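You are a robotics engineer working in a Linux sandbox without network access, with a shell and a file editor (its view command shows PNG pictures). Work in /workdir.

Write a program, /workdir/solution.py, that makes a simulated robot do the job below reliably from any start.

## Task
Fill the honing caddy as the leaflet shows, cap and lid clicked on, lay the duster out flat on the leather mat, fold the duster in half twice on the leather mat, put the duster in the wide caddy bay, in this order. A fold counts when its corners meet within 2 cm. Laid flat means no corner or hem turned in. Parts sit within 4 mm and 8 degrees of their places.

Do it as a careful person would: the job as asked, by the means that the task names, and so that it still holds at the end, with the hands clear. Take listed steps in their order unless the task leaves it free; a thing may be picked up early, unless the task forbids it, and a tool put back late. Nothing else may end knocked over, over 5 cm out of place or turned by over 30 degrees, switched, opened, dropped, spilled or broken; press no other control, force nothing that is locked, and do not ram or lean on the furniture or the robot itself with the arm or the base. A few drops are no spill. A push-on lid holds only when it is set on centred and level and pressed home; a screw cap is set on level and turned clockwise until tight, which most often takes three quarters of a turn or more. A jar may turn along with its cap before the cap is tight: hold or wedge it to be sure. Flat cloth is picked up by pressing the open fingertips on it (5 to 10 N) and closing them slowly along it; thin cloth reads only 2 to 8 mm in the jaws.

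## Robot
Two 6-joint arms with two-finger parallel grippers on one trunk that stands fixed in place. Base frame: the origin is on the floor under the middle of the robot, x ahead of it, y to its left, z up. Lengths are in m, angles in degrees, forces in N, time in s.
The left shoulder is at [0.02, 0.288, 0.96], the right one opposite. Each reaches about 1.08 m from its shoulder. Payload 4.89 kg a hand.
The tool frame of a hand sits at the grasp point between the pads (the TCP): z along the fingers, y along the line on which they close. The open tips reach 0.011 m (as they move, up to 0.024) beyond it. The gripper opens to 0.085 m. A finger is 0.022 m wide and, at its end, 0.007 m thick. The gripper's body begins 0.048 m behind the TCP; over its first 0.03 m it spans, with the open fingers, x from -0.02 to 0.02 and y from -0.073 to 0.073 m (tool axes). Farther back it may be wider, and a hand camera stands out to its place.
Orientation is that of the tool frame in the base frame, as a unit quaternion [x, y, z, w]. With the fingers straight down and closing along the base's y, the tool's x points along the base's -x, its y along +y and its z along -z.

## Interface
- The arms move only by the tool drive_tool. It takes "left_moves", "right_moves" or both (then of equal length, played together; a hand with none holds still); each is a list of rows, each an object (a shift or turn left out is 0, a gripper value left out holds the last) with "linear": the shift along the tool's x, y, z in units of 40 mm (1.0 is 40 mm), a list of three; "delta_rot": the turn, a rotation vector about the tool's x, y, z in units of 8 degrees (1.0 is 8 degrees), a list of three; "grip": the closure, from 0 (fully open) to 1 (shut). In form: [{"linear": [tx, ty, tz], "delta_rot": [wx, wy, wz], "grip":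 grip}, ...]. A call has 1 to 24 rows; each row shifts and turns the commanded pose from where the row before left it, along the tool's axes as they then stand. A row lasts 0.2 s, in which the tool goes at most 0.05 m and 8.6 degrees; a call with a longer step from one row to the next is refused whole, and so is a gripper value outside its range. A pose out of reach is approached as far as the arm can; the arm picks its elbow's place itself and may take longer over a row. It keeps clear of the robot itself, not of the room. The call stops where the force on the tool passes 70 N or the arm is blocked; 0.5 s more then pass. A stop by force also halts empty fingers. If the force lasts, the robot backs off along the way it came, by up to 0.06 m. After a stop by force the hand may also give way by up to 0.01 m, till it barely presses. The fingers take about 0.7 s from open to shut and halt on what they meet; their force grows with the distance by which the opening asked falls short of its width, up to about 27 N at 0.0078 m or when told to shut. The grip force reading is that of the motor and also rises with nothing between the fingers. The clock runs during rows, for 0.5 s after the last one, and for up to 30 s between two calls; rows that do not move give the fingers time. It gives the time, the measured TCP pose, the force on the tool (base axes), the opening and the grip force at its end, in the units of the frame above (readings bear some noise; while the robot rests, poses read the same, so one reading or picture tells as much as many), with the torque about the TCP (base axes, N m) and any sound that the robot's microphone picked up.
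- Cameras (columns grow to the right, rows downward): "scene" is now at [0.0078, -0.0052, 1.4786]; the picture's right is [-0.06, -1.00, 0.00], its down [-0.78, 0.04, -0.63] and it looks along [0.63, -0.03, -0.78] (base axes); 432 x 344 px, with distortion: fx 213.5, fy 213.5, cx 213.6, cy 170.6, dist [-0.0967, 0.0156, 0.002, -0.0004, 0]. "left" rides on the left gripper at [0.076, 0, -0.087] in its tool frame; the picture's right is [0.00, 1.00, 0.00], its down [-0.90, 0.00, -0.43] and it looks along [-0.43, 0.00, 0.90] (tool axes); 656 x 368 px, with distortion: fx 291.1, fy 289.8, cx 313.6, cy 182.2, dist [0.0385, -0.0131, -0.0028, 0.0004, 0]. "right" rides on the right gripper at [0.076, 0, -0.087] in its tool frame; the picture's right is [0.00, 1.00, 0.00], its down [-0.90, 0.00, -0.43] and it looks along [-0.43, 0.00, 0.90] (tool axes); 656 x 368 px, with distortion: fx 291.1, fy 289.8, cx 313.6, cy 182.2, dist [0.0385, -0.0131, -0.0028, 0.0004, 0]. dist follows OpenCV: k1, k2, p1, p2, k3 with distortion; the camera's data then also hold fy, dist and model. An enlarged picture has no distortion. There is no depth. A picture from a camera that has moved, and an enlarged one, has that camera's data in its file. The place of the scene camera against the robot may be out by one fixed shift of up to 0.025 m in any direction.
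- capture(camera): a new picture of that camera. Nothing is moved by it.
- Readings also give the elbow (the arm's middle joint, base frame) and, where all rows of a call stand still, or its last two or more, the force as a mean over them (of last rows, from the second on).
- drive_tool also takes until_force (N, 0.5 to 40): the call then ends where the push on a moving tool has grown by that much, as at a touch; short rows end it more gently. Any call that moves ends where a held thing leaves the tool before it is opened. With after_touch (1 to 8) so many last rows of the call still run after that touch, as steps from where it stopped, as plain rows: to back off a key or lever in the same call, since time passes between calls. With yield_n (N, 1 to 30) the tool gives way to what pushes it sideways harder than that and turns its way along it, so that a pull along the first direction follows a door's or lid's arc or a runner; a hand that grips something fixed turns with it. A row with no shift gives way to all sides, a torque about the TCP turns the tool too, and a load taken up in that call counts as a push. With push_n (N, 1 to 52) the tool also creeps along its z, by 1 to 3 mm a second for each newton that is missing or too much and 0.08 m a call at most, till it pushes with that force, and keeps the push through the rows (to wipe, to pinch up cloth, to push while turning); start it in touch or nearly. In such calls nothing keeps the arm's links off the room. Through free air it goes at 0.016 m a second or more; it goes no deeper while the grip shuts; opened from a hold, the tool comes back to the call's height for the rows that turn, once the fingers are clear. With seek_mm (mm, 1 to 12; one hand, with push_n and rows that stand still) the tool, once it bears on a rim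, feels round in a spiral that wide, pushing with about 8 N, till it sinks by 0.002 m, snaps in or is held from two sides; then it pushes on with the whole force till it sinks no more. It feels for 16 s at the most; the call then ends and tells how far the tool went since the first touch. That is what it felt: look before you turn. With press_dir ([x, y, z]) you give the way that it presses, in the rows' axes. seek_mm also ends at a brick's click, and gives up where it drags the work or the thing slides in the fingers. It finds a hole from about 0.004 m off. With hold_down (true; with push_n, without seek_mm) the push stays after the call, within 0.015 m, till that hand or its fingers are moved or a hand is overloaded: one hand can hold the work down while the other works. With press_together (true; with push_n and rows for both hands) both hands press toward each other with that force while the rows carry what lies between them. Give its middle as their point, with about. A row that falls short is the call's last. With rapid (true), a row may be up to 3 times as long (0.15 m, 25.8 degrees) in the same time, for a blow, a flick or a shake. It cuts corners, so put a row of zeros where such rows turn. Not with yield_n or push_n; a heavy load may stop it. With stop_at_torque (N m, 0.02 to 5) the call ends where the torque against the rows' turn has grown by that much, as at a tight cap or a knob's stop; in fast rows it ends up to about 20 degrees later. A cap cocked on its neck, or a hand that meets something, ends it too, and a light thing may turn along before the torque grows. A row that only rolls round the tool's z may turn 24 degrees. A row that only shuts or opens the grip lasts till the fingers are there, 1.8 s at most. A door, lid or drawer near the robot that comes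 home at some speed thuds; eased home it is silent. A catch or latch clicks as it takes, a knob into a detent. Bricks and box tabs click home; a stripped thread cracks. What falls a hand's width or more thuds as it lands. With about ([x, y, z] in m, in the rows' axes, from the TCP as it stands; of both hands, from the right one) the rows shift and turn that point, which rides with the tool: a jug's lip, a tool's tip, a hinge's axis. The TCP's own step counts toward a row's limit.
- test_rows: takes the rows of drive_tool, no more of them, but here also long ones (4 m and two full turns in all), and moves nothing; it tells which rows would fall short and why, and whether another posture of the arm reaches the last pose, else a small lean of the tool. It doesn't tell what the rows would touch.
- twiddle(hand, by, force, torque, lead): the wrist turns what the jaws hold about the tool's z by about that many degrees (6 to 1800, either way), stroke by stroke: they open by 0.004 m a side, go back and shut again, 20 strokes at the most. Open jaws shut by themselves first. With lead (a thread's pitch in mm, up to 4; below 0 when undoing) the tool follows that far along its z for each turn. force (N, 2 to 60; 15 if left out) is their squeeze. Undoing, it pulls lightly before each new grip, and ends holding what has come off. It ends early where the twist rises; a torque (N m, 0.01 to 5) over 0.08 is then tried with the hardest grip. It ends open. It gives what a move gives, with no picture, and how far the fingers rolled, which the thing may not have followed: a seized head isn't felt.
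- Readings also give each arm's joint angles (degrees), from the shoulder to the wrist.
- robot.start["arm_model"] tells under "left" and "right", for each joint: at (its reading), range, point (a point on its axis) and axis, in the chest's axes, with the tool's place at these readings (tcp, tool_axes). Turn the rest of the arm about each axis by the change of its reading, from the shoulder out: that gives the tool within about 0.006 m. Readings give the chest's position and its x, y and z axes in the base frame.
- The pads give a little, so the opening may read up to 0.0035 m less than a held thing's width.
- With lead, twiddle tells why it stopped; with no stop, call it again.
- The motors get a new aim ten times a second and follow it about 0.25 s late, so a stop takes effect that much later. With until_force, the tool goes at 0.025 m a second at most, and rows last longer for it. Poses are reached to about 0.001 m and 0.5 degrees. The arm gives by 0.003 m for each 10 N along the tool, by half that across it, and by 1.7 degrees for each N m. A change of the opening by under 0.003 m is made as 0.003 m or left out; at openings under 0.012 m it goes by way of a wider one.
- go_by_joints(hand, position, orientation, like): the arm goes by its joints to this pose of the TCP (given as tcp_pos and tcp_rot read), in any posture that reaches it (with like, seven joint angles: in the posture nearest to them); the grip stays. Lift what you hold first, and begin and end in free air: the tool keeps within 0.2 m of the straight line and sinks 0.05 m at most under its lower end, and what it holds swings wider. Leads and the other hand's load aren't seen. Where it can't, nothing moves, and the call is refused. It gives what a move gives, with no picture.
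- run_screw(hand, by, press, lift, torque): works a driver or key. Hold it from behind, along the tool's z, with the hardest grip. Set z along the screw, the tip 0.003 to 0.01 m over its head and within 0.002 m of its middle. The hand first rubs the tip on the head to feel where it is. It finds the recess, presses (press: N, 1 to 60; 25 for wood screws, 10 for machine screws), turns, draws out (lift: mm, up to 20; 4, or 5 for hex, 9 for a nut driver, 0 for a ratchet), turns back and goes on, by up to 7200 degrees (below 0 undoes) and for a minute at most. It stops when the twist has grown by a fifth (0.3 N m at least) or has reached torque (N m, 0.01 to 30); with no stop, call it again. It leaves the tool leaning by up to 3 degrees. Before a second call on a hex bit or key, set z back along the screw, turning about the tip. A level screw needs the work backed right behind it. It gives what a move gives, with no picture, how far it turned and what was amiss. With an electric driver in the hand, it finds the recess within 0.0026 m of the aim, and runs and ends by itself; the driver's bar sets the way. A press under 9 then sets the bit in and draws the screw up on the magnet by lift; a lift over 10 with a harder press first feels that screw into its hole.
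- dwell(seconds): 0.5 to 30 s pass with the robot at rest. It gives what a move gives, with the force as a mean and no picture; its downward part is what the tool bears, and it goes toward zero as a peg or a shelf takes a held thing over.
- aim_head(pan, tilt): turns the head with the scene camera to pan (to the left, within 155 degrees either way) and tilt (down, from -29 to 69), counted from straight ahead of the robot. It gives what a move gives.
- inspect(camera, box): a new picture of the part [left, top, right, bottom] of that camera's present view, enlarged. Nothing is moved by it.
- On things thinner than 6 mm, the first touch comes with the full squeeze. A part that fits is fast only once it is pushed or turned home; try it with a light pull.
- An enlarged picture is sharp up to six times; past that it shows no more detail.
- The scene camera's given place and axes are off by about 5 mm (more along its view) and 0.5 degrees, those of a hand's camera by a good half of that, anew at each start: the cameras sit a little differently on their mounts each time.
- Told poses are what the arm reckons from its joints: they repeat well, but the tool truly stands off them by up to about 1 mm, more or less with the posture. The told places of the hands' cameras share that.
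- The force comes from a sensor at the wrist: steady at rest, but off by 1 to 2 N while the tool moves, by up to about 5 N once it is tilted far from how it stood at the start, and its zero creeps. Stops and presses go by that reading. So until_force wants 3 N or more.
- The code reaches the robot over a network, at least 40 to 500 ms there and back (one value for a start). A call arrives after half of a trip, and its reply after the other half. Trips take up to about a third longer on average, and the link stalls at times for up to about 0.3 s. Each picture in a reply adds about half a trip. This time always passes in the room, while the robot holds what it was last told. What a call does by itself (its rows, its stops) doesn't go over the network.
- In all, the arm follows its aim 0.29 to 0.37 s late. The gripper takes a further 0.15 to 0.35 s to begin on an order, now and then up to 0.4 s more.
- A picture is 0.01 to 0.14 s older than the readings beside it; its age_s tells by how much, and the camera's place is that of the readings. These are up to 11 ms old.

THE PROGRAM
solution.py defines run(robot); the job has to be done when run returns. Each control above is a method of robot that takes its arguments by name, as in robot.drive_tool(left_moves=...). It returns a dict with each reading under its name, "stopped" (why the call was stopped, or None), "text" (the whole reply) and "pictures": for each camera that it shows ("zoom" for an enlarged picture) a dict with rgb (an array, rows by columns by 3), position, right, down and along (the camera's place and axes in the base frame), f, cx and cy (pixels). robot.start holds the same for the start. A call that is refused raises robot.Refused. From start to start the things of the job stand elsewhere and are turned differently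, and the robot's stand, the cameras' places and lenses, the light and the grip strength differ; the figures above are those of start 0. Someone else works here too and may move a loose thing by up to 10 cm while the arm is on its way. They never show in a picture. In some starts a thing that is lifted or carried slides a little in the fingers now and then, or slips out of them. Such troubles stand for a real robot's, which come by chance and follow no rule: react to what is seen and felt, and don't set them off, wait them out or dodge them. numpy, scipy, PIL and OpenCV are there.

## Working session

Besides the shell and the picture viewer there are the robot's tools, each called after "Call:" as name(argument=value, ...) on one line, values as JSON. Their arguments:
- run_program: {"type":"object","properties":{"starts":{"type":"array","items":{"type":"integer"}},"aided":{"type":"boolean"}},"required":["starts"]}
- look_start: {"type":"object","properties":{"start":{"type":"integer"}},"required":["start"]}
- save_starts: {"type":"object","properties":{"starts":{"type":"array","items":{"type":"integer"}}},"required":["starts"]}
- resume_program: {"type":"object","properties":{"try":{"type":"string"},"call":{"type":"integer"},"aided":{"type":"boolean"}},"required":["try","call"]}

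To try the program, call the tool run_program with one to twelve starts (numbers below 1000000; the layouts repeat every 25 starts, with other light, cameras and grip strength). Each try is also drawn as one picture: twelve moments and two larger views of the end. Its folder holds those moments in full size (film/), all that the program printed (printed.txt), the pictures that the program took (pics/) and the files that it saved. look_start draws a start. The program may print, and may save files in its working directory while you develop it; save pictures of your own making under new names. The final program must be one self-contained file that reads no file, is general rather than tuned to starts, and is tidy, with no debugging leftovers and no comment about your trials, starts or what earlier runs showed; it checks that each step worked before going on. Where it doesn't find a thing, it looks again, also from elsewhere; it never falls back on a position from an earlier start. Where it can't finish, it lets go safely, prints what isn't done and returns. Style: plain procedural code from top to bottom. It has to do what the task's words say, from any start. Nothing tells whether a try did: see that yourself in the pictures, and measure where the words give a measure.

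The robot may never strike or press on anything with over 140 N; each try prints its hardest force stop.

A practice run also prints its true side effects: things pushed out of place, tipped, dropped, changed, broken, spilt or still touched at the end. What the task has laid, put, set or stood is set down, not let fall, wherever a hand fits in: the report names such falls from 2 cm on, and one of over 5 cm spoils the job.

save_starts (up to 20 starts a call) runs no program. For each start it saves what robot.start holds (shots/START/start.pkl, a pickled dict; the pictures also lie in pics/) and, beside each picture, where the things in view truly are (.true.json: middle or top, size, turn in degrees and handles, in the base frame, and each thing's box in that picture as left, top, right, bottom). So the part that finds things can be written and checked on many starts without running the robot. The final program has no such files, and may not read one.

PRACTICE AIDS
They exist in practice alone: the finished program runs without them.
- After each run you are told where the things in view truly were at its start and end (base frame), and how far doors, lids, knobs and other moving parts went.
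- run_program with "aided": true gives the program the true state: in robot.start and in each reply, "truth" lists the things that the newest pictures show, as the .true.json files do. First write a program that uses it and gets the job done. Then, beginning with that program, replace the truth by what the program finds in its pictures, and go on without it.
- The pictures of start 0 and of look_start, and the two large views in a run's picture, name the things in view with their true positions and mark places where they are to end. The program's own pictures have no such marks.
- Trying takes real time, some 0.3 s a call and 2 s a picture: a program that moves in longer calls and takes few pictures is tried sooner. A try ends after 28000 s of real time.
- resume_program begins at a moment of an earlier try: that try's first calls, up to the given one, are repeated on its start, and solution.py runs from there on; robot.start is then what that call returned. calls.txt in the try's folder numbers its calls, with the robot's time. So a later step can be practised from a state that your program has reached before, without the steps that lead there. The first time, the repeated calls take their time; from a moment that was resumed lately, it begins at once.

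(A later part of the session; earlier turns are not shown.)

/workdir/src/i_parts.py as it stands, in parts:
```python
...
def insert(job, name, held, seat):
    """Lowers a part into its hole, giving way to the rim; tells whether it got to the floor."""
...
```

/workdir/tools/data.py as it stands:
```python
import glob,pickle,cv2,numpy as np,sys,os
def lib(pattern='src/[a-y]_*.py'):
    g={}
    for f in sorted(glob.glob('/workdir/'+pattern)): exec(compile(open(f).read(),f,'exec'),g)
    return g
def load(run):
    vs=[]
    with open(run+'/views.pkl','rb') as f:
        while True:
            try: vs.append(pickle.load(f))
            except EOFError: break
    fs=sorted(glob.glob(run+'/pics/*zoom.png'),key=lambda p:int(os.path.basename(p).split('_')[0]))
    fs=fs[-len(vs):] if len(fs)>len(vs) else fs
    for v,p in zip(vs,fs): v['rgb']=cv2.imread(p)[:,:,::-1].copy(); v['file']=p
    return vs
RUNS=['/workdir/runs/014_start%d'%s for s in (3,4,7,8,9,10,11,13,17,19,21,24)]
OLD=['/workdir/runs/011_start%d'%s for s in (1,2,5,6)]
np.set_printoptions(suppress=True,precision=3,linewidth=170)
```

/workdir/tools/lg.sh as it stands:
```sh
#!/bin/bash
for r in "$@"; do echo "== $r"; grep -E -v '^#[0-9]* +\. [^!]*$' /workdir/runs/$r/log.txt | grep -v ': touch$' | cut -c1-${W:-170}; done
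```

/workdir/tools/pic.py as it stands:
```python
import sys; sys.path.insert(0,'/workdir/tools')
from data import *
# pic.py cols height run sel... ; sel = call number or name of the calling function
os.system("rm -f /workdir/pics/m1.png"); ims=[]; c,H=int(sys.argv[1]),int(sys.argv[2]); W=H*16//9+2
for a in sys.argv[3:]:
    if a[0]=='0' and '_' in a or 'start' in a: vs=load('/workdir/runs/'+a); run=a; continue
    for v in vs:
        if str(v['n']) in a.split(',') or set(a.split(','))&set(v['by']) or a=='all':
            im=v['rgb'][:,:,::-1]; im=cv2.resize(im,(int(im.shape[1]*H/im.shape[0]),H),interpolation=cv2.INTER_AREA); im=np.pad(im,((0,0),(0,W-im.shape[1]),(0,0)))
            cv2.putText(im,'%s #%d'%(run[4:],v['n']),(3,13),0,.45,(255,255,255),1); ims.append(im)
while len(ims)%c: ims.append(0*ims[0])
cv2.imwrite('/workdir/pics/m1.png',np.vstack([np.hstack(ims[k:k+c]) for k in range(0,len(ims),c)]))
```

```bash
cd /workdir; W=200 tools/lg.sh 023_start31 | sed -n '/seat_part brush/,$p' | grep -v -E 'fit held' | head -120
```

```text
#219 > seat_part brush
#219  < plan_step False cost 4.8 30/b42/r108 -> 30/b43/r69 
#219  > take brush
#225  < take ok 
#227  < held_as_seen [0. 0. 0.] [0. 0. 0.]TRUE off [0.1 0.3 0.4] tilt 90 
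#227  > set_down brush
#229  < set_down True 
#233  fit carry brush [-0.5 -0.7 -1.1] [ 0.1  0.  -0.3] match 1.00 seen 1.42
#233  < plan_step True cost 2.4 38/b42/r-87 -> 52/b42/r-53 
#233  > take brush
#239  < take ok 
#241  < held_as_seen [0. 0. 0.] [0. 0. 0.]TRUE off [0.9 1.1 1.2] tilt 0 
#241  < caddy_by_dots 1 dots [-0.2 -0.8 -0.1] [ 0.  0. -0.] 
#241  fit refresh_caddy caddy [ 0.2 -0.2  0. ] [ 0.  0. -0.] match 1.00 seen 0.09
#241  > insert brush
#243  < insert True 
#247  fit carry brush [ 0.7  0.7 -1.2] [-0.1  0.1  0.1] match 0.99 seen 1.12
#247  < caddy_by_dots 0 dots [0. 0. 0.] [0. 0. 0.] 
#247  fit refresh_caddy caddy [ 0.1 -0.4  0. ] [ 0.  0. -0.] match 1.00 seen 0.11
#247 < seat_part True 
#247 > swing_caddy
#254  > survey
#257  < survey ok 
#257  > find_caddy
#257   < caddy_by_dots 3 dots [0.  0.6 0. ] [0.  0.  0.1] 
#257   < caddy_by_dots 0 dots [0. 0. 0.] [0. 0. 0.] 
#257  < find_caddy True 
#257 < swing_caddy None 
#257 > seat_part pot
#257  < plan_step True cost 4.4 12/b83/r1 -> 12/b16/r-29 
#257  > take pot
#263  < take ok 
#265  < held_as_seen [0. 0. 0.] [0. 0. 0.]TRUE off [0.1 1.  1.6] tilt 0 
#265  < caddy_by_dots 1 dots [-0.5 -0.6 -0. ] [0.  0.  0.1] 
#265  fit refresh_caddy caddy [-0.  -0.1  0. ] [ 0.  0. -0.] match 1.00 seen 0.06
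#265  > insert pot
#268  < insert True 
#272  fit carry pot [-0.5 -0.3  0.9] [ 0.3 -0.1 -0.3] match 0.89 seen 1.44
#272  < caddy_by_dots 1 dots [-0.2  0.4  0. ] [0. 0. 0.] 
#272  fit refresh_caddy caddy [ 0.1 -0.4  0. ] [ 0.  0. -0.] match 1.00 seen 0.09
#272 < seat_part True 
#272 > seat_part bottle
#272  < plan_step True cost 2.1 12/b89/r2 -> 12/b37/r-30 
#272  > take bottle
#278  < take ok 
#280  < held_as_seen [0. 0. 0.] [0. 0. 0.]TRUE off [0.3 0.7 1. ] tilt 0 
#280  < caddy_by_dots 1 dots [ 0.4 -0.5  0. ] [ 0.  0. -0.] 
#280  fit refresh_caddy caddy [-0.2 -0.1  0. ] [ 0.   0.  -0.1] match 0.91 seen 0.17
#280  > insert bottle
#284  < insert True 
#288  fit carry bottle [ 0.6 -0.1  0.2] [ 0.2 -0.2  0.1] match 0.89 seen 1.02
#288  < caddy_by_dots 1 dots [-0.  -0.2  0. ] [ 0.  0. -0.] 
#288  fit refresh_caddy caddy [-0.1 -0.1  0. ] [ 0.  0. -0.] match 0.82 seen 0.17
#288 < seat_part True 
#288 > seat_part lid
#288  < plan_step True cost 4.3 22/b111/r43 -> 22/b30/r-50 
#288  > take lid
#294  < take ok 
#296  < held_as_seen [0. 0. 0.] [0. 0. 0.]TRUE off [0.5 1.1 0.8] tilt 0 
#296  < caddy_by_dots 0 dots [0. 0. 0.] [0. 0. 0.] 
#296  fit refresh_caddy caddy [ 0.1 -0.6  0. ] [ 0.  0. -0.] match 0.92 seen 0.19
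#296  > press_on lid
#301   . 507.1 {'until_force': 24} r10 [1019.9 -457.8  812.9] F[-3.8  0.7 19.6] g43.6 !! heard: snap
#301  < press_on True 
#305  fit carry lid [ 0.5 -0.5 -0.5] [ 0.1 -0.2 -0. ] match 0.94 seen 0.84
#305  < caddy_by_dots 0 dots [0. 0. 0.] [0. 0. 0.] 
#305  fit refresh_caddy caddy [ 0.5 -1.3  0. ] [ 0.   0.  -0.1] match 0.90 seen 0.16
#305 < seat_part True 
#305 > seat_part cap
#305  < plan_step True cost 2.0 22/b122/r0 -> 25/b51/r0 
#305  > take cap
#311  < take ok 
#313  < held_as_seen [0. 0. 0.] [0. 0. 0.]TRUE off [-0.4  1.   1.5] tilt 1 
#313  < caddy_by_dots 0 dots [0. 0. 0.] [ 0.  0. -0.] 
#313  fit refresh_caddy caddy [0. 0. 0.] [ 0.  0. -0.] match 0.00 seen 0.00
#313  > press_on cap
#316  < press_on False 
#319  < held_as_seen [0. 0. 0.] [0. 0. 0.]TRUE off [0.5 0.3 1.3] tilt 1 
#319  < caddy_by_dots 0 dots [0. 0. 0.] [ 0.  0. -0.] 
#319  fit refresh_caddy caddy [0. 0. 0.] [ 0.  0. -0.] match 0.00 seen 0.00
#319  > press_on cap
#323  < press_on False 
#326  < held_as_seen [ 2.  -0.  -6.1] [ 0.  3. -0.]TRUE off [-5.1  1.3  6.8] tilt 65 
#326  < caddy_by_dots 0 dots [0. 0. 0.] [0. 0. 0.] 
#326  fit refresh_caddy caddy [0. 0. 0.] [0. 0. 0.] match 0.00 seen 0.00
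#326  > press_on cap
#331  < press_on False 
#333  . 562.3 {} r11 [ 634.  -284.3  819.2] F[-5.2 -7.5  6.1] g17.2 !! stops so far: 1, the hardest at 70 N | stopped in row 11 (right hand): the force on the tool passed its limit at 70 N (the readin
#333  !! travel failed right [ 635.  -275.7  802.6]
#335  . 564.6 {} r1 [ 634.6 -283.2  821. ] F[-0.1 -0.8  0. ] g17.2 !! heard: thud, thud, thud | stops so far: 1, the hardest at 70 N
#336  . 566.2 {} r2 [ 634.6 -283.2  820.9] F[ 0.  -0.6  0.4] g23.1 !! stops so far: 1, the hardest at 70 N
#337  . 568.3 {} r6 [ 634.7 -283.4  880.9] F[ 0.1 -0.9 -0.6] g23.1 !! stops so far: 1, the hardest at 70 N
#338  fit carry cap [0. 0. 0.] [0. 0. 0.] match 0.00 seen 0.95
#338  > survey
#339   . 569.7 {} r1 [ 634.5 -283.5  889.1] F[ 0.  -0.5 -0.3] g23.1 !! stops so far: 1, the hardest at 70 N
#340   . 572.0 {'rapid': True} r7 [ 602.2 -100.5 1141. ] F[-1.2  0.6  0.2] g85.1 !! stops so far: 1, the hardest at 70 N
#342   . 574.2 {'rapid': True} r5 [ 757.2 -256.5 1139.6] F[-0.8  0.3  0.4] g85.1 !! stops so far: 1, the hardest at 70 N
#344   . 576.4 {'rapid': True} r5 [ 830.8 -417.8 1122.1] F[-0.8  0.   0.6] g85.1 !! stops so far: 1, the hardest at 70 N
#346   . 578.4 {'rapid': True} r4 [ 901.2 -543.7 1079. ] F[-0.4 -0.2  0.3] g85.1 !! stops so far: 1, the hardest at 70 N
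#347  < survey ok 
#347  > find_caddy
#347  < find_caddy False 
#347  < find_parts missing [] 
#347  < plan_step None (17s cpu)
#347 < seat_part False (20s cpu)
#348 . 598.5 {'rapid': True} l2 [ 329.9  359.3 1030.1] F[ 0.  -0.3 -0.5] g85.1 !! stops so far: 1, the hardest at 70 N
#349 . 601.1 {'rapid': True} r9 [ 603.6 -150.6 1061.8] F[-0.7  0.6  0.8] g85.1 !! stops so far: 1, the hardest at 70 N
#351 . 603.1 {'rapid': True} r4 [ 517.2  -61.3 1060.2] F[-0.6 -0.2  0.3] g85.1 !! stops so far: 1, the hardest at 70 N
#352 CLOTH area 0.45 [[50,-228,11],[36,-282,2],[-158,-317,2],[-117,-163,2]] sides [ 57 197 160 179] 0.46 top 45.0 real 892
#353 . 606.0 {'rapid': True} r7 [ 614.6 -137.3  833.5] F[ 0.4 -0.5  0.6] g0.0 !! stops so far: 1, the hardest at 70 N
#354 . 607.8 {} r5 [ 615.6 -136.4  779.5] F[-0.1  0.   0.9] g0.0 !! stops so far: 1, the hardest at 70 N
#355 . 609.5 {'until_force': 4} r4 [ 616.1 -136.5  764.9] F[ 0.  -0.1  2.8] g0.0 !! stops so far: 1, the hardest at 70 N
#356 . 613.6 {'push_n': 5} r15 [ 710.  -182.3  764.8] F[-1.8  0.5  3.7] g0.0 !! stops so far: 1, the hardest at 70 N
#357 . 615.0 {} r3 [ 709.7 -182.7  823.7] F[ 0.  -0.4 -0.3] g0.0 !! stops so far: 1, the hardest at 70 N
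#358 . 616.3 {'rapid': True} l2 [ 330.1  360.3 1029.8] F[-0.7  0.4 -0.4] g85.1 !! stops so far: 1, the hardest at 70 N
#359 . 618.9 {'rapid': True} r9 [ 605.7 -149.9 1061.6] F[-0.4  0.5  0.5] g85.1 !! stops so far: 1, the hardest at 70 N
#361 . 620.9 {'rapid': True} r4 [ 516.8  -61.6 1059.5] F[-0.7  0.   0.7] g85.1 !! stops so far: 1, the hardest at 70 N
#362 CLOTH area 0.52 [[147,-200,2],[109,-262,2],[-83,-318,2],[-71,-154,2]] sides [ 72 200 165 223] 0.53 top 37.0 real 919
#362 > lay
#363  . 623.8 {'rapid': True} r6 [ 645.2 -188.   826. ] F[-1.   0.1  0.3] g66.0 !! stops so far: 1, the hardest at 70 N
```

```bash
cd /workdir; cat src/d_colour.py src/f_see.py
```

```text
# ---------------------------------------------------------------- colours

# Ranges of hue, depth of colour and brightness, all counted from the bench's own paint.
COLOURS = {
    "grey": (33, 100, 0.07, 0.27, -2.0, 0.25),
    "white": (-5, 52, 0.07, 0.27, -0.15, 2.0),
    "orange": (-44, -22, 0.53, 1.2, -1.1, 1.0),
    "red": (-14, 15, 0.65, 3.0, -2.0, 1.0),
    "blue": (98, 140, 0.28, 2.0, -1.5, 0.6),
    "green": (-178, -135, 0.18, 1.0, -2.0, 0.2),
    "paste": (-142, -100, 0.22, 1.0, -2.0, 0.5),
    "label": (-142, -70, 0.09, 0.35, -1.5, 1.0),
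    "steel": (-12, 110, 0.065, 0.3, -2.0, 2.0),
    "yellow": (-88, -52, 0.42, 3.0, -3.0, 1.2),
    "wood": (-56, -31, 0.25, 1.0, -3.0, 1.0),
    "leather": (-31, -5, 0.24, 0.7, -1.6, 0.0),
}
GLARE = (25, 0.15, 1.0)
PALETTE = np.array([(0, 0, 0), (0.43, -0.19, -0.6), (0.345, -0.335, 0)])


def tints(rgb):
    levels = np.log(cv2.GaussianBlur(rgb.astype(np.float32), (0, 0), 1.0) + 4)
    return np.dstack([levels[..., 0] - levels[..., 1], levels[..., 2] - levels[..., 1], levels.mean(2)])


def bench_paint(rgb):
    """The tint of the green bench top in a picture that also shows the mat and the caddy."""
    tint = tints(rgb).reshape(-1, 3)
    low, cell = np.array([-0.5, -0.9, 2.4]), np.array([0.015, 0.015, 0.1])
    counts = np.histogramdd((tint - low) / cell, [np.arange(size) - 0.5 for size in (90, 80, 36)])[0]
    counts = np.log(ndimage.gaussian_filter(counts, 1.0) + 0.1)
    paints = np.mgrid[-0.35:0.15:0.01, -0.35:0.15:0.01, 3.6:5.3:0.1].reshape(3, -1).T
    merit = sum(ndimage.map_coordinates(counts, ((paints + offset - low) / cell).T, order=1) for offset in PALETTE)
    paint = paints[np.argmax(merit)]
    for _ in range(3):
        paint = np.median(tint[np.all(np.abs(tint - paint) < (0.04, 0.04, 0.5), axis=1)], axis=0)
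    return paint


def mask(view, colour):
    """1 where the picture has this colour, or one of these colours, and 0 elsewhere."""
    if "hues" not in view:
        tint = tints(view["rgb"]) - view["paint"].astype(np.float32)
        view["hues"] = np.dstack([np.degrees(np.arctan2(tint[..., 1], tint[..., 0])),
                                  np.hypot(tint[..., 0], tint[..., 1]), tint[..., 2]])
        view["hues"][view["rgb"].min(2) > 225] = GLARE
    if colour not in view:
        ranges = [np.array(COLOURS[name], float) for name in colour.split()]
        view[colour] = np.any([cv2.inRange(view["hues"], r[::2].copy(), r[1::2].copy()) for r in ranges], axis=0).astype(np.float32)
    return view[colour]


def sample(image, pixels):
    flat = np.asarray(pixels, np.float32).reshape(-1, np.shape(pixels)[-2], 2)
    values = [cv2.remap(image, flat[k:k + 30000], None, cv2.INTER_LINEAR) for k in range(0, len(flat), 30000)]
    return np.concatenate(values).reshape(np.shape(pixels)[:-1] + image.shape[2:])


# ---------------------------------------------------------------- finding things in pictures

LYING = [0.01, 0.01, 0, 0, 0, 8]


def clear_area(view):
    """1 where the hand's own fingers don't cover the picture."""
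    if "clear" not in view:
        view["clear"] = np.pad(np.ones(np.array(view["rgb"].shape[:2]) - 8, np.float32), 4)
        if view["camera"] != "scene":
            T, opening = view["hands"][view["camera"]]
            half, tip = opening / 2, tip_reach(opening)
            finger = np.array([(x, half + y, tip - z) for z, wide, out in ((0, 0.011, 0.007), (0.012, 0.009, 0.013), (0.06, 0.012, 0.016))
                               for x in (-wide, wide) for y in (0, out)])
            for side in (1, -1):
                ring = cv2.convexHull(project(view, apply(T, finger * [1, side, 1])).astype(np.int32))
                cv2.fillConvexPoly(view["clear"], ring, 0)
                cv2.polylines(view["clear"], [ring], True, 0, int(0.02 * view["f"]))
    return view["clear"]


def pixel_size(view, points):
    return ((points - view["pose"][:3, 3]) @ view["pose"][:3, 2]) / view["f"]


def in_sight(view, points, solids):
    toward = unit(view["pose"][:3, 3] - points)
    along = points[:, None] + np.arange(0.002, 0.13, 0.007)[:, None] * toward[:, None]
    hidden = (distances(solids, along.reshape(-1, 3)).reshape(len(points), -1) < -0.0008).any(1)
    return ~hidden & (sample(clear_area(view), project(view, points)) > 0.99)


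def outline(view, corners, count):
    """Points along the silhouette of a convex body, and the way out of it in the picture."""
    pixels = project(view, corners)
    ring = cv2.convexHull(pixels.astype(np.float32), returnPoints=False)[:, 0]
    ring = np.append(ring, ring[0])
    sides = np.diff(pixels[ring], axis=0)
    marks = np.concatenate([[0], np.cumsum(norm(sides) + 1e-6)])
    at = np.interp((np.arange(count) + 0.5) / count * marks[-1], marks, np.arange(len(ring)))
    k = at.astype(int)
    return corners[ring[k]] + (at % 1)[:, None] * np.diff(corners[ring], axis=0)[k], unit(sides[k, ::-1] * [1, -1])


def find_edges(view, pixels, normals, colour, reach):
    """How many pixels along each normal the colour ends, and how clear that edge is (0 to 1)."""
    offsets = np.arange(-int(reach) - 7, int(reach) + 8)
    lines = np.array([(pixels + side * normals[:, ::-1] * [1, -1])[:, None] + offsets[:, None] * normals[:, None]
                      for side in (-1.5, 0, 1.5)])
    inside = sample(mask(view, colour), lines).mean(0)
    change = ndimage.correlate1d(inside, np.array([1, 1, 1, 0.5, 0, -0.5, -1, -1, -1]) / 3.5, axis=1, mode="nearest")
    change *= ndimage.minimum_filter1d(sample(clear_area(view), lines[1]), 5, axis=1)
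    slope = norm(ndimage.gaussian_filter1d(sample(view["rgb"], lines).mean(0), 1.0, axis=1, order=1))
    found = offsets[np.argmax(change * (1 - 0.4 * (offsets / offsets[-1]) ** 2), axis=1)].astype(float)
    for width in (3.5, 2.5):
        weights = slope ** 4 * np.clip(width - np.abs(offsets - found[:, None]), 0, 1) + 1e-12
        found = weights @ offsets / weights.sum(1)
    return found, (change.max(1) > 0.5) * np.clip(weights.max(1) ** 0.25 / 6, 0, 1)


def nudged(T, middle, axes, twist):
    spin = Rotation.from_rotvec(axes @ np.radians(twist[3:])).as_matrix()
    return pose(middle + axes @ twist[:3] + spin @ (T[:3, 3] - middle), spin @ T[:3, :3])


def settle(misses, slack, start=0.0):
    """The twist within its slack that best zeroes misses(twist), which gives misses and their weights."""
    slack, twist = np.array(slack, float), np.zeros(len(slack)) + start
    free = np.flatnonzero(slack)
    first, weights = misses(twist)
    slopes = np.array([(misses(twist + 0.01 * slack * np.eye(len(slack))[k])[0] - first) * 100 for k in free]).T
    step = np.zeros(len(free))
    for scale in np.geomspace(max(2.0, np.abs(first[weights > 0]).max(initial=0)), 2.0, 6):
        trust = weights / (1 + ((first + slopes @ step) / scale) ** 2)
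        step = np.linalg.solve(slopes.T * trust @ slopes + np.eye(len(free)),
                               -slopes.T * trust @ first - twist[free] / slack[free])
    twist[free] += step * slack[free]
    return twist


def fit(job, views, name, T, slack, reach, axes=np.eye(3)):
    """Moves a thing till its outline lies on the edges in the pictures.

    Gives the pose, the share of its visible outline that matches, and how much outline was visible."""
    others, first, twist = things_as_solids(job, [name]), T, np.zeros(6)
    middle = apply(T, SHAPES[name]["middle"])
    for share in (1, 0.5, 0.2, 0):
        solids, marks = stack_solids(others + solids_of(name, T)), []
        for view, (corners, colour) in itertools.product(views, SHAPES[name]["pieces"]):
            size = pixel_size(view, apply(T, corners.mean(0)))
            if size * view["f"] < 0.04:
                continue
            points, normals = outline(view, apply(T, corners), 64 if corners is SHAPES[name]["pieces"][0][0] else 32)
            seen = in_sight(view, points, solids)
            if seen.sum() > 3:
                points, normals, pixels = points[seen], normals[seen], project(view, points[seen])
                found, clear = find_edges(view, pixels, normals, colour, max(share * reach, 0.002) / size)
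                lit = np.where(points[:, 2] < BENCH_HEIGHT + 0.005, 0.4, 1.0)
                blur = max(0.5, 0.003 * max(0.1, SHAPES[name]["span"]) / size)
                marks.append((view, points, normals, pixels + found[:, None] * normals, clear * lit, blur, lit))
        if not marks:
            return T, 0.0, 0.0
        back = inverse(T)

        def misses(twist):
            move = nudged(first, middle, axes, twist) @ back
            return (np.concatenate([((project(view, apply(move, points)) - edges) * normals).sum(1) / blur
                                    for view, points, normals, edges, _, blur, _ in marks]),
                    np.concatenate([mark[4] for mark in marks]))

        twist = settle(misses, slack, twist)
        T = nudged(first, middle, axes, twist)
    left, weights = misses(twist)
    match = np.average((np.abs(left) < 4) & (weights > 0), weights=np.concatenate([mark[6] for mark in marks]))
    return T, float(match), len(left) / 64


def guesses(job, view, name, axes, level):
    """Poses at which the thing's silhouette would cover a patch of its colour, each with a score."""
    corners, colour = SHAPES[name]["pieces"][0]
    seen = mask(view, colour) * clear_area(view)
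    patches, count = ndimage.label(cv2.medianBlur(seen, 5) > 0)
    lying = resting(name, axes, level * UP)
    key, margin = apply(lying, corners.mean(0)), max(0.003, 0.035 * SHAPES[name]["span"])
    yaws = [0] if SHAPES[name]["round"] and abs(axes[2, 2]) > 0.9 else range(0, 360, 10)
    seen = cv2.GaussianBlur(seen, (0, 0), 1.5)
    found = []
    for label in np.flatnonzero(np.bincount(patches.ravel())[1:] > 25) + 1:
        patch = np.argwhere(patches == label)[:, ::-1]
        spot = on_level(view, patch.mean(0), key[2])
        size = pixel_size(view, spot)
        if len(patch) * size ** 2 < (0.13 * SHAPES[name]["span"]) ** 2:
            continue
        patch = patch[np.all(patch % max(1, int(np.sqrt(len(patch) / 250))) == 0, axis=1)]
        if "bench" in job:
            patch = patch[within(job["bench"], FREE_TOP, on_level(view, patch, key[2]))]
        for yaw in yaws if len(patch) else ():
            T = pose(spot, turn(UP, yaw)) @ shifted(lying, -key)
            points, normals = outline(view, apply(T, corners), 40)
            ring = patch[:, None] + project(view, points) - project(view, spot)
            scores = (sample(seen, ring - margin / size * normals) - 0.7 * sample(seen, ring + margin / size * normals)).mean(1)
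            found.append((scores.max(), shifted(T, on_level(view, patch[scores.argmax()], key[2]) - spot)))
    return found


def overlaps(job, name, T, depth):
    if name in ("mat", "caddy"):
        return False
    middle, hull = SHAPES[name]["middle"], SHAPES[name]["hull"]
    filling = np.vstack([middle + share * (hull - middle) for share in (0, 0.35, 0.7, 1)])
    return distances(obstacles(job, [name, "duster"]), apply(T, filling)).min() < -depth


def search(job, views, name, ways=None, levels=None, hunch=None):
    """The pose of a thing that may be anywhere in these pictures, or None."""
    levels = levels or [job["bench"][2, 3] if "bench" in job else BENCH_HEIGHT]
    found = [guess for view in views for axes in ways or ways_to_lie(name)[:1] for level in levels
             for guess in guesses(job, view, name, axes, level)] + ([] if hunch is None else [(1, hunch)])
    tried, best, best_merit = [], None, 0.1
    for score, T in sorted(found, key=lambda guess: -guess[0]):
        if score < 0.35 or len(tried) == 8:
            break
        if any(norm(T[:3, 3] - other_T[:3, 3]) < 0.025 and norm(turn_between(T, other_T)) < 35 for other_T in tried):
            continue
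        if overlaps(job, name, T, 0.008):
            continue
        tried.append(T)
        T, match, seen = fit(job, views, name, T, [0.02, 0.02, 0, 0, 0, 15], 0.005 + 0.06 * SHAPES[name]["span"])
        merit = (match - 0.5) * np.sqrt(seen)
        if merit > best_merit and not overlaps(job, name, T, 0.003):
            best, best_merit = T, merit
    return best


def find_dots(job, view, caddy, reach):
    """The caddy's coloured dots that show in the picture: their numbers and their pixels."""
    places = apply(caddy, DOTS)
    steps = np.arange(-reach - 0.007, reach + 0.0071, 0.0004)
    grid = np.stack([*np.meshgrid(steps, steps), np.zeros((len(steps),) * 2)], -1)
    radii = norm(np.stack(np.meshgrid(*[np.arange(-17, 18) * 0.4] * 2), -1))
    disc, ring = (radii < 3.3) / (radii < 3.3).sum(), (abs(radii - 6.3) < 0.6) / (abs(radii - 6.3) < 0.6).sum()
    numbers, pixels = [], []
    for k in np.flatnonzero(in_sight(view, places, stack_solids(things_as_solids(job, ["caddy"]) + solids_of("caddy", caddy)))):
        patch = project(view, places[k] + grid)
        colour = list(GRADES.values())[k % 3]
        dot = sample(mask(view, "orange") if colour == "orange" else 1 - mask(view, "wood yellow orange"), patch)
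        clear = sample(clear_area(view), patch)
        scores = cv2.filter2D(dot * clear, -1, disc) - cv2.filter2D(np.maximum(dot, 1 - clear), -1, ring)
        scores[norm(grid) > reach] = 0
        if scores.max() < 0.8:
            continue
        centre = places[k] + grid[np.unravel_index(scores.argmax(), scores.shape)]
        rim = np.array([heading(angle) for angle in range(0, 360, 15)])
        spokes = np.arange(0.002, 0.0071, 0.0002)
        for _ in range(3):
            colours = sample(view["rgb"], project(view, centre + rim[:, None] * spokes[:, None]))
            slope = norm(ndimage.gaussian_filter1d(colours, 2.0, axis=1, order=1, mode="nearest")) ** 3 + 1e-9
            centre = centre + 2 * np.mean(rim * (slope @ spokes / slope.sum(1))[:, None], axis=0)
        numbers.append(int(k))
        pixels.append(project(view, centre))
    return numbers, np.reshape(pixels, (-1, 2))


def caddy_by_dots(job, view, caddy, slack, reach):
    """The caddy's pose refined by its dots, and how many of them were seen."""
    numbers, pixels = find_dots(job, view, caddy, reach)
    if not numbers:
        return caddy, 0
    middle, blur = apply(caddy, DOTS.mean(0)), max(0.3, 0.00015 / pixel_size(view, apply(caddy, DOTS[numbers[0]])))

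    def misses(twist):
        seen = project(view, apply(nudged(caddy, middle, np.eye(3), twist), DOTS[numbers]))
        return (seen - pixels).ravel() / blur, np.ones(pixels.size)

    twist = settle(misses, slack)
    return nudged(caddy, middle, np.eye(3), twist), int((norm(misses(twist)[0].reshape(-1, 2)) < 5).sum())


def finger_mark(views, side):
    """Where the bright band on an open finger seems to end, in the tool frame."""
    y, z = np.meshgrid(np.arange(-0.012, 0.012, 0.0001), np.arange(-0.022, 0.016, 0.0001))
    grid = (FINGER_MARK + np.dstack([0 * y, y, z])) * [1, side, 1]
    patch = np.mean([sample(view["rgb"], project(dict(view, pose=view["told"]), apply(view["hands"]["right"][0], grid)))
                     for view in views], axis=(0, 3))
    across = ndimage.gaussian_filter1d(patch[:60].mean(0), 4, order=1)
    edge = 15 + np.argmax(across[15:-53] - across[68:])
    band, pad = patch[:, edge + 8:edge + 30].mean(1), patch[:, edge - 15:edge - 6].mean(1)
    return grid[np.argmin(ndimage.gaussian_filter1d(band - pad, 6, order=1)), edge + 26]


def calibrate(job, wide_views, near_views):
    """How the camera truly sits on the hand, from the fingers and the caddy's dots; also the caddy's pose."""
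    caddy = job["things"]["caddy"]
    sightings = [(view, *find_dots(job, view, caddy, 0.013)) for view in wide_views + near_views]
    sightings = [sighting for sighting in sightings if len(sighting[1]) > 3]
    lens = {"pose": CAMERA_MOUNT, "f": 300.0, "centre": 0}
    fingers = project(lens, [finger_mark(wide_views, side) for side in (1, -1)])

    def misses(twist):
        error = nudged(np.eye(4), 0, np.eye(3), twist[:6])
        dots = apply(nudged(caddy, caddy[:3, 3], np.eye(3), twist[6:12]), DOTS)
        found = [project(dict(lens, pose=CAMERA_MOUNT @ error), [FINGER_MARK, FINGER_MARK * [1, -1, 1]]) - fingers]
        for (view, numbers, pixels), play in zip(sightings, twist[12:].reshape(-1, 6)):
            eye = view["told"] @ error @ nudged(np.eye(4), 0, np.eye(3), play)
            found.append(project(dict(view, pose=eye), dots[numbers]) - pixels)
        return np.vstack(found).ravel() / 0.25, np.ones(np.vstack(found).size)

    slack = [0.003] * 3 + [0.3] * 3 + [0.01, 0.01, 0.003, 0, 0, 2] + ([0.0003] * 3 + [0.03] * 3) * len(sightings)
    twist = settle(misses, slack)
    return nudged(np.eye(4), 0, np.eye(3), twist[:6]), nudged(caddy, caddy[:3, 3], np.eye(3), twist[6:12])
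```

```bash
cd /workdir; grep -E '^#(31[2-9]|32[0-9]|33[0-4]) ' runs/023_start31/log.txt | cut -c1-260; python tools/pic.py 3 260 023_start31 296,305,313,319,326,338; cp pics/m1.png pics/m2.png; ls runs/023_start31 runs/023_start31/film
```

```text
#312  . 527.5 {} r12 [ 983.9 -390.3  892.7] F[-0.2 -0.3  0.2] g17.2 
#313   fit held_as_seen cap [ 0.1 -0.1  0.1] [-0. -0.  0.] match 0.79 seen 0.38
#313   fit held_as_seen cap [ 0.3 -0.1  0.1] [-0.1 -0.8  0. ] match 0.79 seen 0.38
#313  < held_as_seen [0. 0. 0.] [0. 0. 0.]TRUE off [-0.4  1.   1.5] tilt 1 
#313  < caddy_by_dots 0 dots [0. 0. 0.] [ 0.  0. -0.] 
#313  fit refresh_caddy caddy [0. 0. 0.] [ 0.  0. -0.] match 0.00 seen 0.00
#313  > press_on cap
#314   . 529.2 {} r2 [ 986.8 -387.4  874.3] F[ 0.  -0.3  0.6] g17.2 
#315   . 530.3 {} r1 [ 986.6 -388.5  873.4] F[-0.2 -0.3  0.6] g17.2 
#316   . 533.0 {'until_force': 4} r14 [ 986.3 -388.7  859.1] F[-0.3 -0.9  1. ] g17.2 !! stopped in row 10 (right hand): touch
#316  < press_on False 
#317  . 534.5 {} r3 [ 987.2 -388.6  870.9] F[-0.6 -0.4 -0.1] g17.2 
#318  . 535.9 {} r3 [ 985.9 -387.9  887.9] F[-0.4 -0.8 -0.1] g17.2 
#319   fit held_as_seen cap [ 0.2 -0.2  0.2] [ 0. -0. -0.] match 0.79 seen 0.38
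#319   fit held_as_seen cap [ 0.6 -0.1  0.1] [-0.1 -1.  -0. ] match 0.72 seen 0.39
#319  < held_as_seen [0. 0. 0.] [0. 0. 0.]TRUE off [0.5 0.3 1.3] tilt 1 
#319  < caddy_by_dots 0 dots [0. 0. 0.] [ 0.  0. -0.] 
#319  fit refresh_caddy caddy [0. 0. 0.] [ 0.  0. -0.] match 0.00 seen 0.00
#319  > press_on cap
#320   . 537.8 {} r3 [ 993.9 -386.3  873.1] F[-0.2 -2.4 16.5] g17.5 
#321   . 539.1 {} r2 [ 993.2 -384.3  860.6] F[ 1.9 -1.9 13.9] g17.2 
#322   . 540.2 {} r1 [ 992.1 -384.5  852. ] F[ 2.5 -0.4  0.5] g17.2 
#323   . 541.8 {'until_force': 4} r9 [ 992.6 -384.8  850.2] F[ 1.4 -0.8  1.8] g17.2 !! stopped in row 4 (right hand): touch
#323  < press_on False 
#324  . 543.3 {} r3 [ 991.5 -384.4  861.9] F[-0.1 -0.5 -0.1] g17.2 
#325  . 544.8 {} r3 [ 993.6 -384.8  876.4] F[ 0.  -0.3 -0.6] g17.2 
#326   fit held_as_seen cap [ 0.6 -0.   1.4] [-0.  0. -0.] match 0.59 seen 0.34
#326   fit held_as_seen cap [-4.2  0.4  4.9] [0.3 2.9 0. ] match 0.82 seen 0.34
#326  < held_as_seen [ 2.  -0.  -6.1] [ 0.  3. -0.]TRUE off [-5.1  1.3  6.8] tilt 65 
#326  < caddy_by_dots 0 dots [0. 0. 0.] [0. 0. 0.] 
#326  fit refresh_caddy caddy [0. 0. 0.] [0. 0. 0.] match 0.00 seen 0.00
#326  > press_on cap
#327   . 547.3 {} r6 [1017.2 -376.5  830.4] F[ 0.  -0.5  0.2] g17.2 
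#328   . 548.4 {} r1 [1017.1 -375.3  830.6] F[-0.2 -0.7  0.1] g17.2 
#329   . 552.1 {'until_force': 4} r14 [1017.9 -375.4  807.4] F[ 1.8 -1.   0.8] g17.2 !! stopped in row 14 (right hand): touch
#330   . 554.9 {'until_force': 24} r10 [1020.9 -376.   805.2] F[10.6 -1.1 17.3] g17.2 
#331   . 557.0 {'until_force': 10} r10 [1022.  -376.1  804.4] F[ 1.2 -0.9  1.8] g17.2 !! stopped in row 7 (right hand): touch
#331  < press_on False 
#332  . 558.4 {} r3 [1022.  -375.9  815.6] F[ 0.1 -0.9 -0.4] g17.2 
#333  . 562.3 {} r11 [ 634.  -284.3  819.2] F[-5.2 -7.5  6.1] g17.2 !! stops so far: 1, the hardest at 70 N | stopped in row 11 (right hand): the force on the tool passed its limit at 70 N (the readings are from after the stop)
#333  !! travel failed right [ 635.  -275.7  802.6]
#334  . 563.5 {'until_force': 3} r24 [ 633.8 -284.   819.7] F[ 0.2 -0.9 -0.5] g17.2 !! stops so far: 1, the hardest at 70 N | stopped in row 2 (right hand): touch
runs/023_start31:
calls.txt
film
film.png
held.pkl
log.txt
pics
printed.txt
solution.py
views.pkl

runs/023_start31/film:
00_0s.png
01_44s.png
02_66s.png
03_101s.png
04_127s.png
05_179s.png
06_223s.png
07_313s.png
08_391s.png
09_540s.png
10_633s.png
11_718s.png
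```

View /workdir/pics/m2.png

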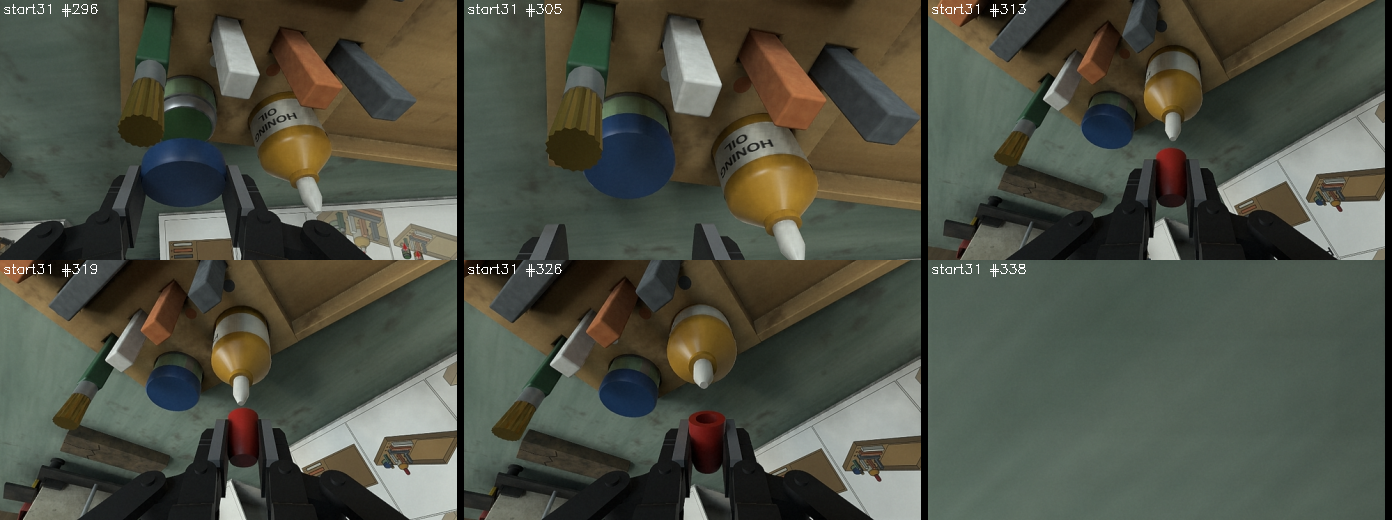

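```bash
cd /workdir; cat > /tmp/a.py <<'E'
import sys; sys.path.insert(0,'tools')
from data import *
for r in ('31','35'):
    vs=load('runs/023_start'+r)
    print(r,[(v['n'],'%.0e'%np.abs(v['job']['things']['caddy'][:3,:3]@v['job']['things']['caddy'][:3,:3].T-np.eye(3)).max()) for v in vs if 'caddy' in v['job']['things']][::6])
E
python /tmp/a.py; W=180 tools/lg.sh 023_start37 | sed -n '/seat_part brush/,/CLOTH/p' | grep -v -E 'fit held' | head -30;  W=200 tools/lg.sh 023_start26 | sed -n '/fetch_early/,/CLOTH/p' | grep -v -E 'fit held|dots|fit carry|held_as|> ' | head -70
```

```text
31 [(13, '1e-15'), (39, '1e-14'), (76, '3e-13'), (120, '7e-11'), (133, '1e-10'), (161, '1e-09'), (189, '1e-08'), (221, '9e-07'), (257, '2e-05'), (288, '2e-03'), (319, '1e-01'), (347, '9e-01'), (376, '9e-01'), (405, '9e-01')]
35 [(13, '1e-15'), (33, '9e-15'), (62, '7e-13'), (92, '6e-12'), (128, '5e-10'), (158, '5e-09'), (190, '1e-07'), (220, '9e-06'), (256, '2e-04'), (285, '1e-03'), (306, '1e-02'), (336, '1e-01'), (357, '2e-01'), (377, '4e-01'), (398, '4e-01'), (418, '6e-01'), (448, '6e-01'), (477, '6e-01')]
#110 > seat_part brush
#110  < plan_step True cost 5.5 20/b26/r138 -> 70/b76/r143 
#110  > take brush
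#112  < take None 
#112  > survey
#121  < survey ok 
#121  > find_caddy
#121   < caddy_by_dots 0 dots [0. 0. 0.] [ 0.  0. -0.] 
#121   < caddy_by_dots 0 dots [0. 0. 0.] [0. 0. 0.] 
#121   < caddy_by_dots 0 dots [0. 0. 0.] [ 0.  0. -0.] 
#121   < caddy_by_dots 0 dots [0. 0. 0.] [0. 0. 0.] 
#121   < caddy_by_dots 3 dots [0.  0.3 0. ] [ 0.   0.  -0.1] 
#121   < caddy_by_dots 1 dots [-1.6 -0.4  0. ] [0.  0.  0.1] 
#121   < caddy_by_dots 3 dots [-0.3  0.1  0. ] [0. 0. 0.] 
#121   < caddy_by_dots 0 dots [0. 0. 0.] [0. 0. 0.] 
#121  < find_caddy True 
#121  < find_parts missing [] (3s cpu)
#121  < plan_step True cost 5.5 20/b26/r139 -> 70/b75/r142 
#121  > take brush
#123  < take None 
#123  > survey
#132  < survey ok 
#132  > find_caddy
#132   < caddy_by_dots 0 dots [0. 0. 0.] [0. 0. 0.] 
#132   < caddy_by_dots 0 dots [0. 0. 0.] [0. 0. 0.] 
#132   < caddy_by_dots 0 dots [0. 0. 0.] [0. 0. 0.] 
#132   < caddy_by_dots 0 dots [0. 0. 0.] [0. 0. 0.] 
#132   < caddy_by_dots 0 dots [0. 0. 0.] [0. 0. 0.] 
#132   < caddy_by_dots 3 dots [-0.6  0.3  0. ] [ 0.  0. -0.] 
#132   < caddy_by_dots 0 dots [0. 0. 0.] [0. 0. 0.] 
#110 < fetch_early None 
#110 < fetch_early None 
#116  < take ok 
#122  < insert True 
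#126  fit refresh_caddy caddy [0. 0. 0.] [0. 0. 0.] match 0.00 seen 0.00
#126 < seat_part True 
#132  < take ok 
#136  < insert True 
#140 < seat_part True 
#146  < take ok 
#155  < insert True 
#159 < seat_part True 
#165  < take ok 
#169  < set_down True 
#179  < take ok 
#182  fit refresh_caddy caddy [ 0.2 -0.1  0. ] [ 0.  0. -0.] match 1.00 seen 0.14
#185  < insert True 
#189  fit refresh_caddy caddy [ 0.1 -0.1  0. ] [ 0.  0. -0.] match 0.56 seen 0.14
#189 < seat_part True (2s cpu)
#189 < swing_caddy None 
#198  < survey ok 
#198  < find_caddy True 
#198  < find_parts missing ['pot'] (3s cpu)
#207  < survey ok 
#207  < find_caddy True 
#207  < find_parts missing ['pot'] (4s cpu)
#216  < survey ok 
#216  < find_caddy True 
#216  < find_parts missing ['pot'] (5s cpu)
#225  < survey ok 
#225  < find_caddy True 
#225  < find_parts missing ['pot'] (4s cpu)
#234  < survey ok 
#234  < find_caddy True 
#234  < find_parts missing [] (3s cpu)
#236  < take None 
#245  < survey ok 
#245  < find_caddy True 
#245  < find_parts missing ['pot'] (5s cpu)
#245 < seat_part False (30s cpu)
#250 CLOTH area 0.39 [[21,-230,3],[5,-285,1],[-188,-323,1],[-87,-152,4]] sides [ 57 197 198 133] 0.4 top 58.0 real 679
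```

```bash
cd /workdir; grep -E 'find_parts|95 N' runs/023_start26/log.txt | head -4 | cut -c1-200; python tools/pic.py 3 270 023_start37 112,123,117 023_start26 4,6,236
```

```text
#17  < find_parts missing ['pot'] (10s cpu)
#32  < find_parts missing ['pot'] (5s cpu)
#47  < find_parts missing ['pot'] (5s cpu)
#58  < find_parts missing ['pot'] (14s cpu)
```

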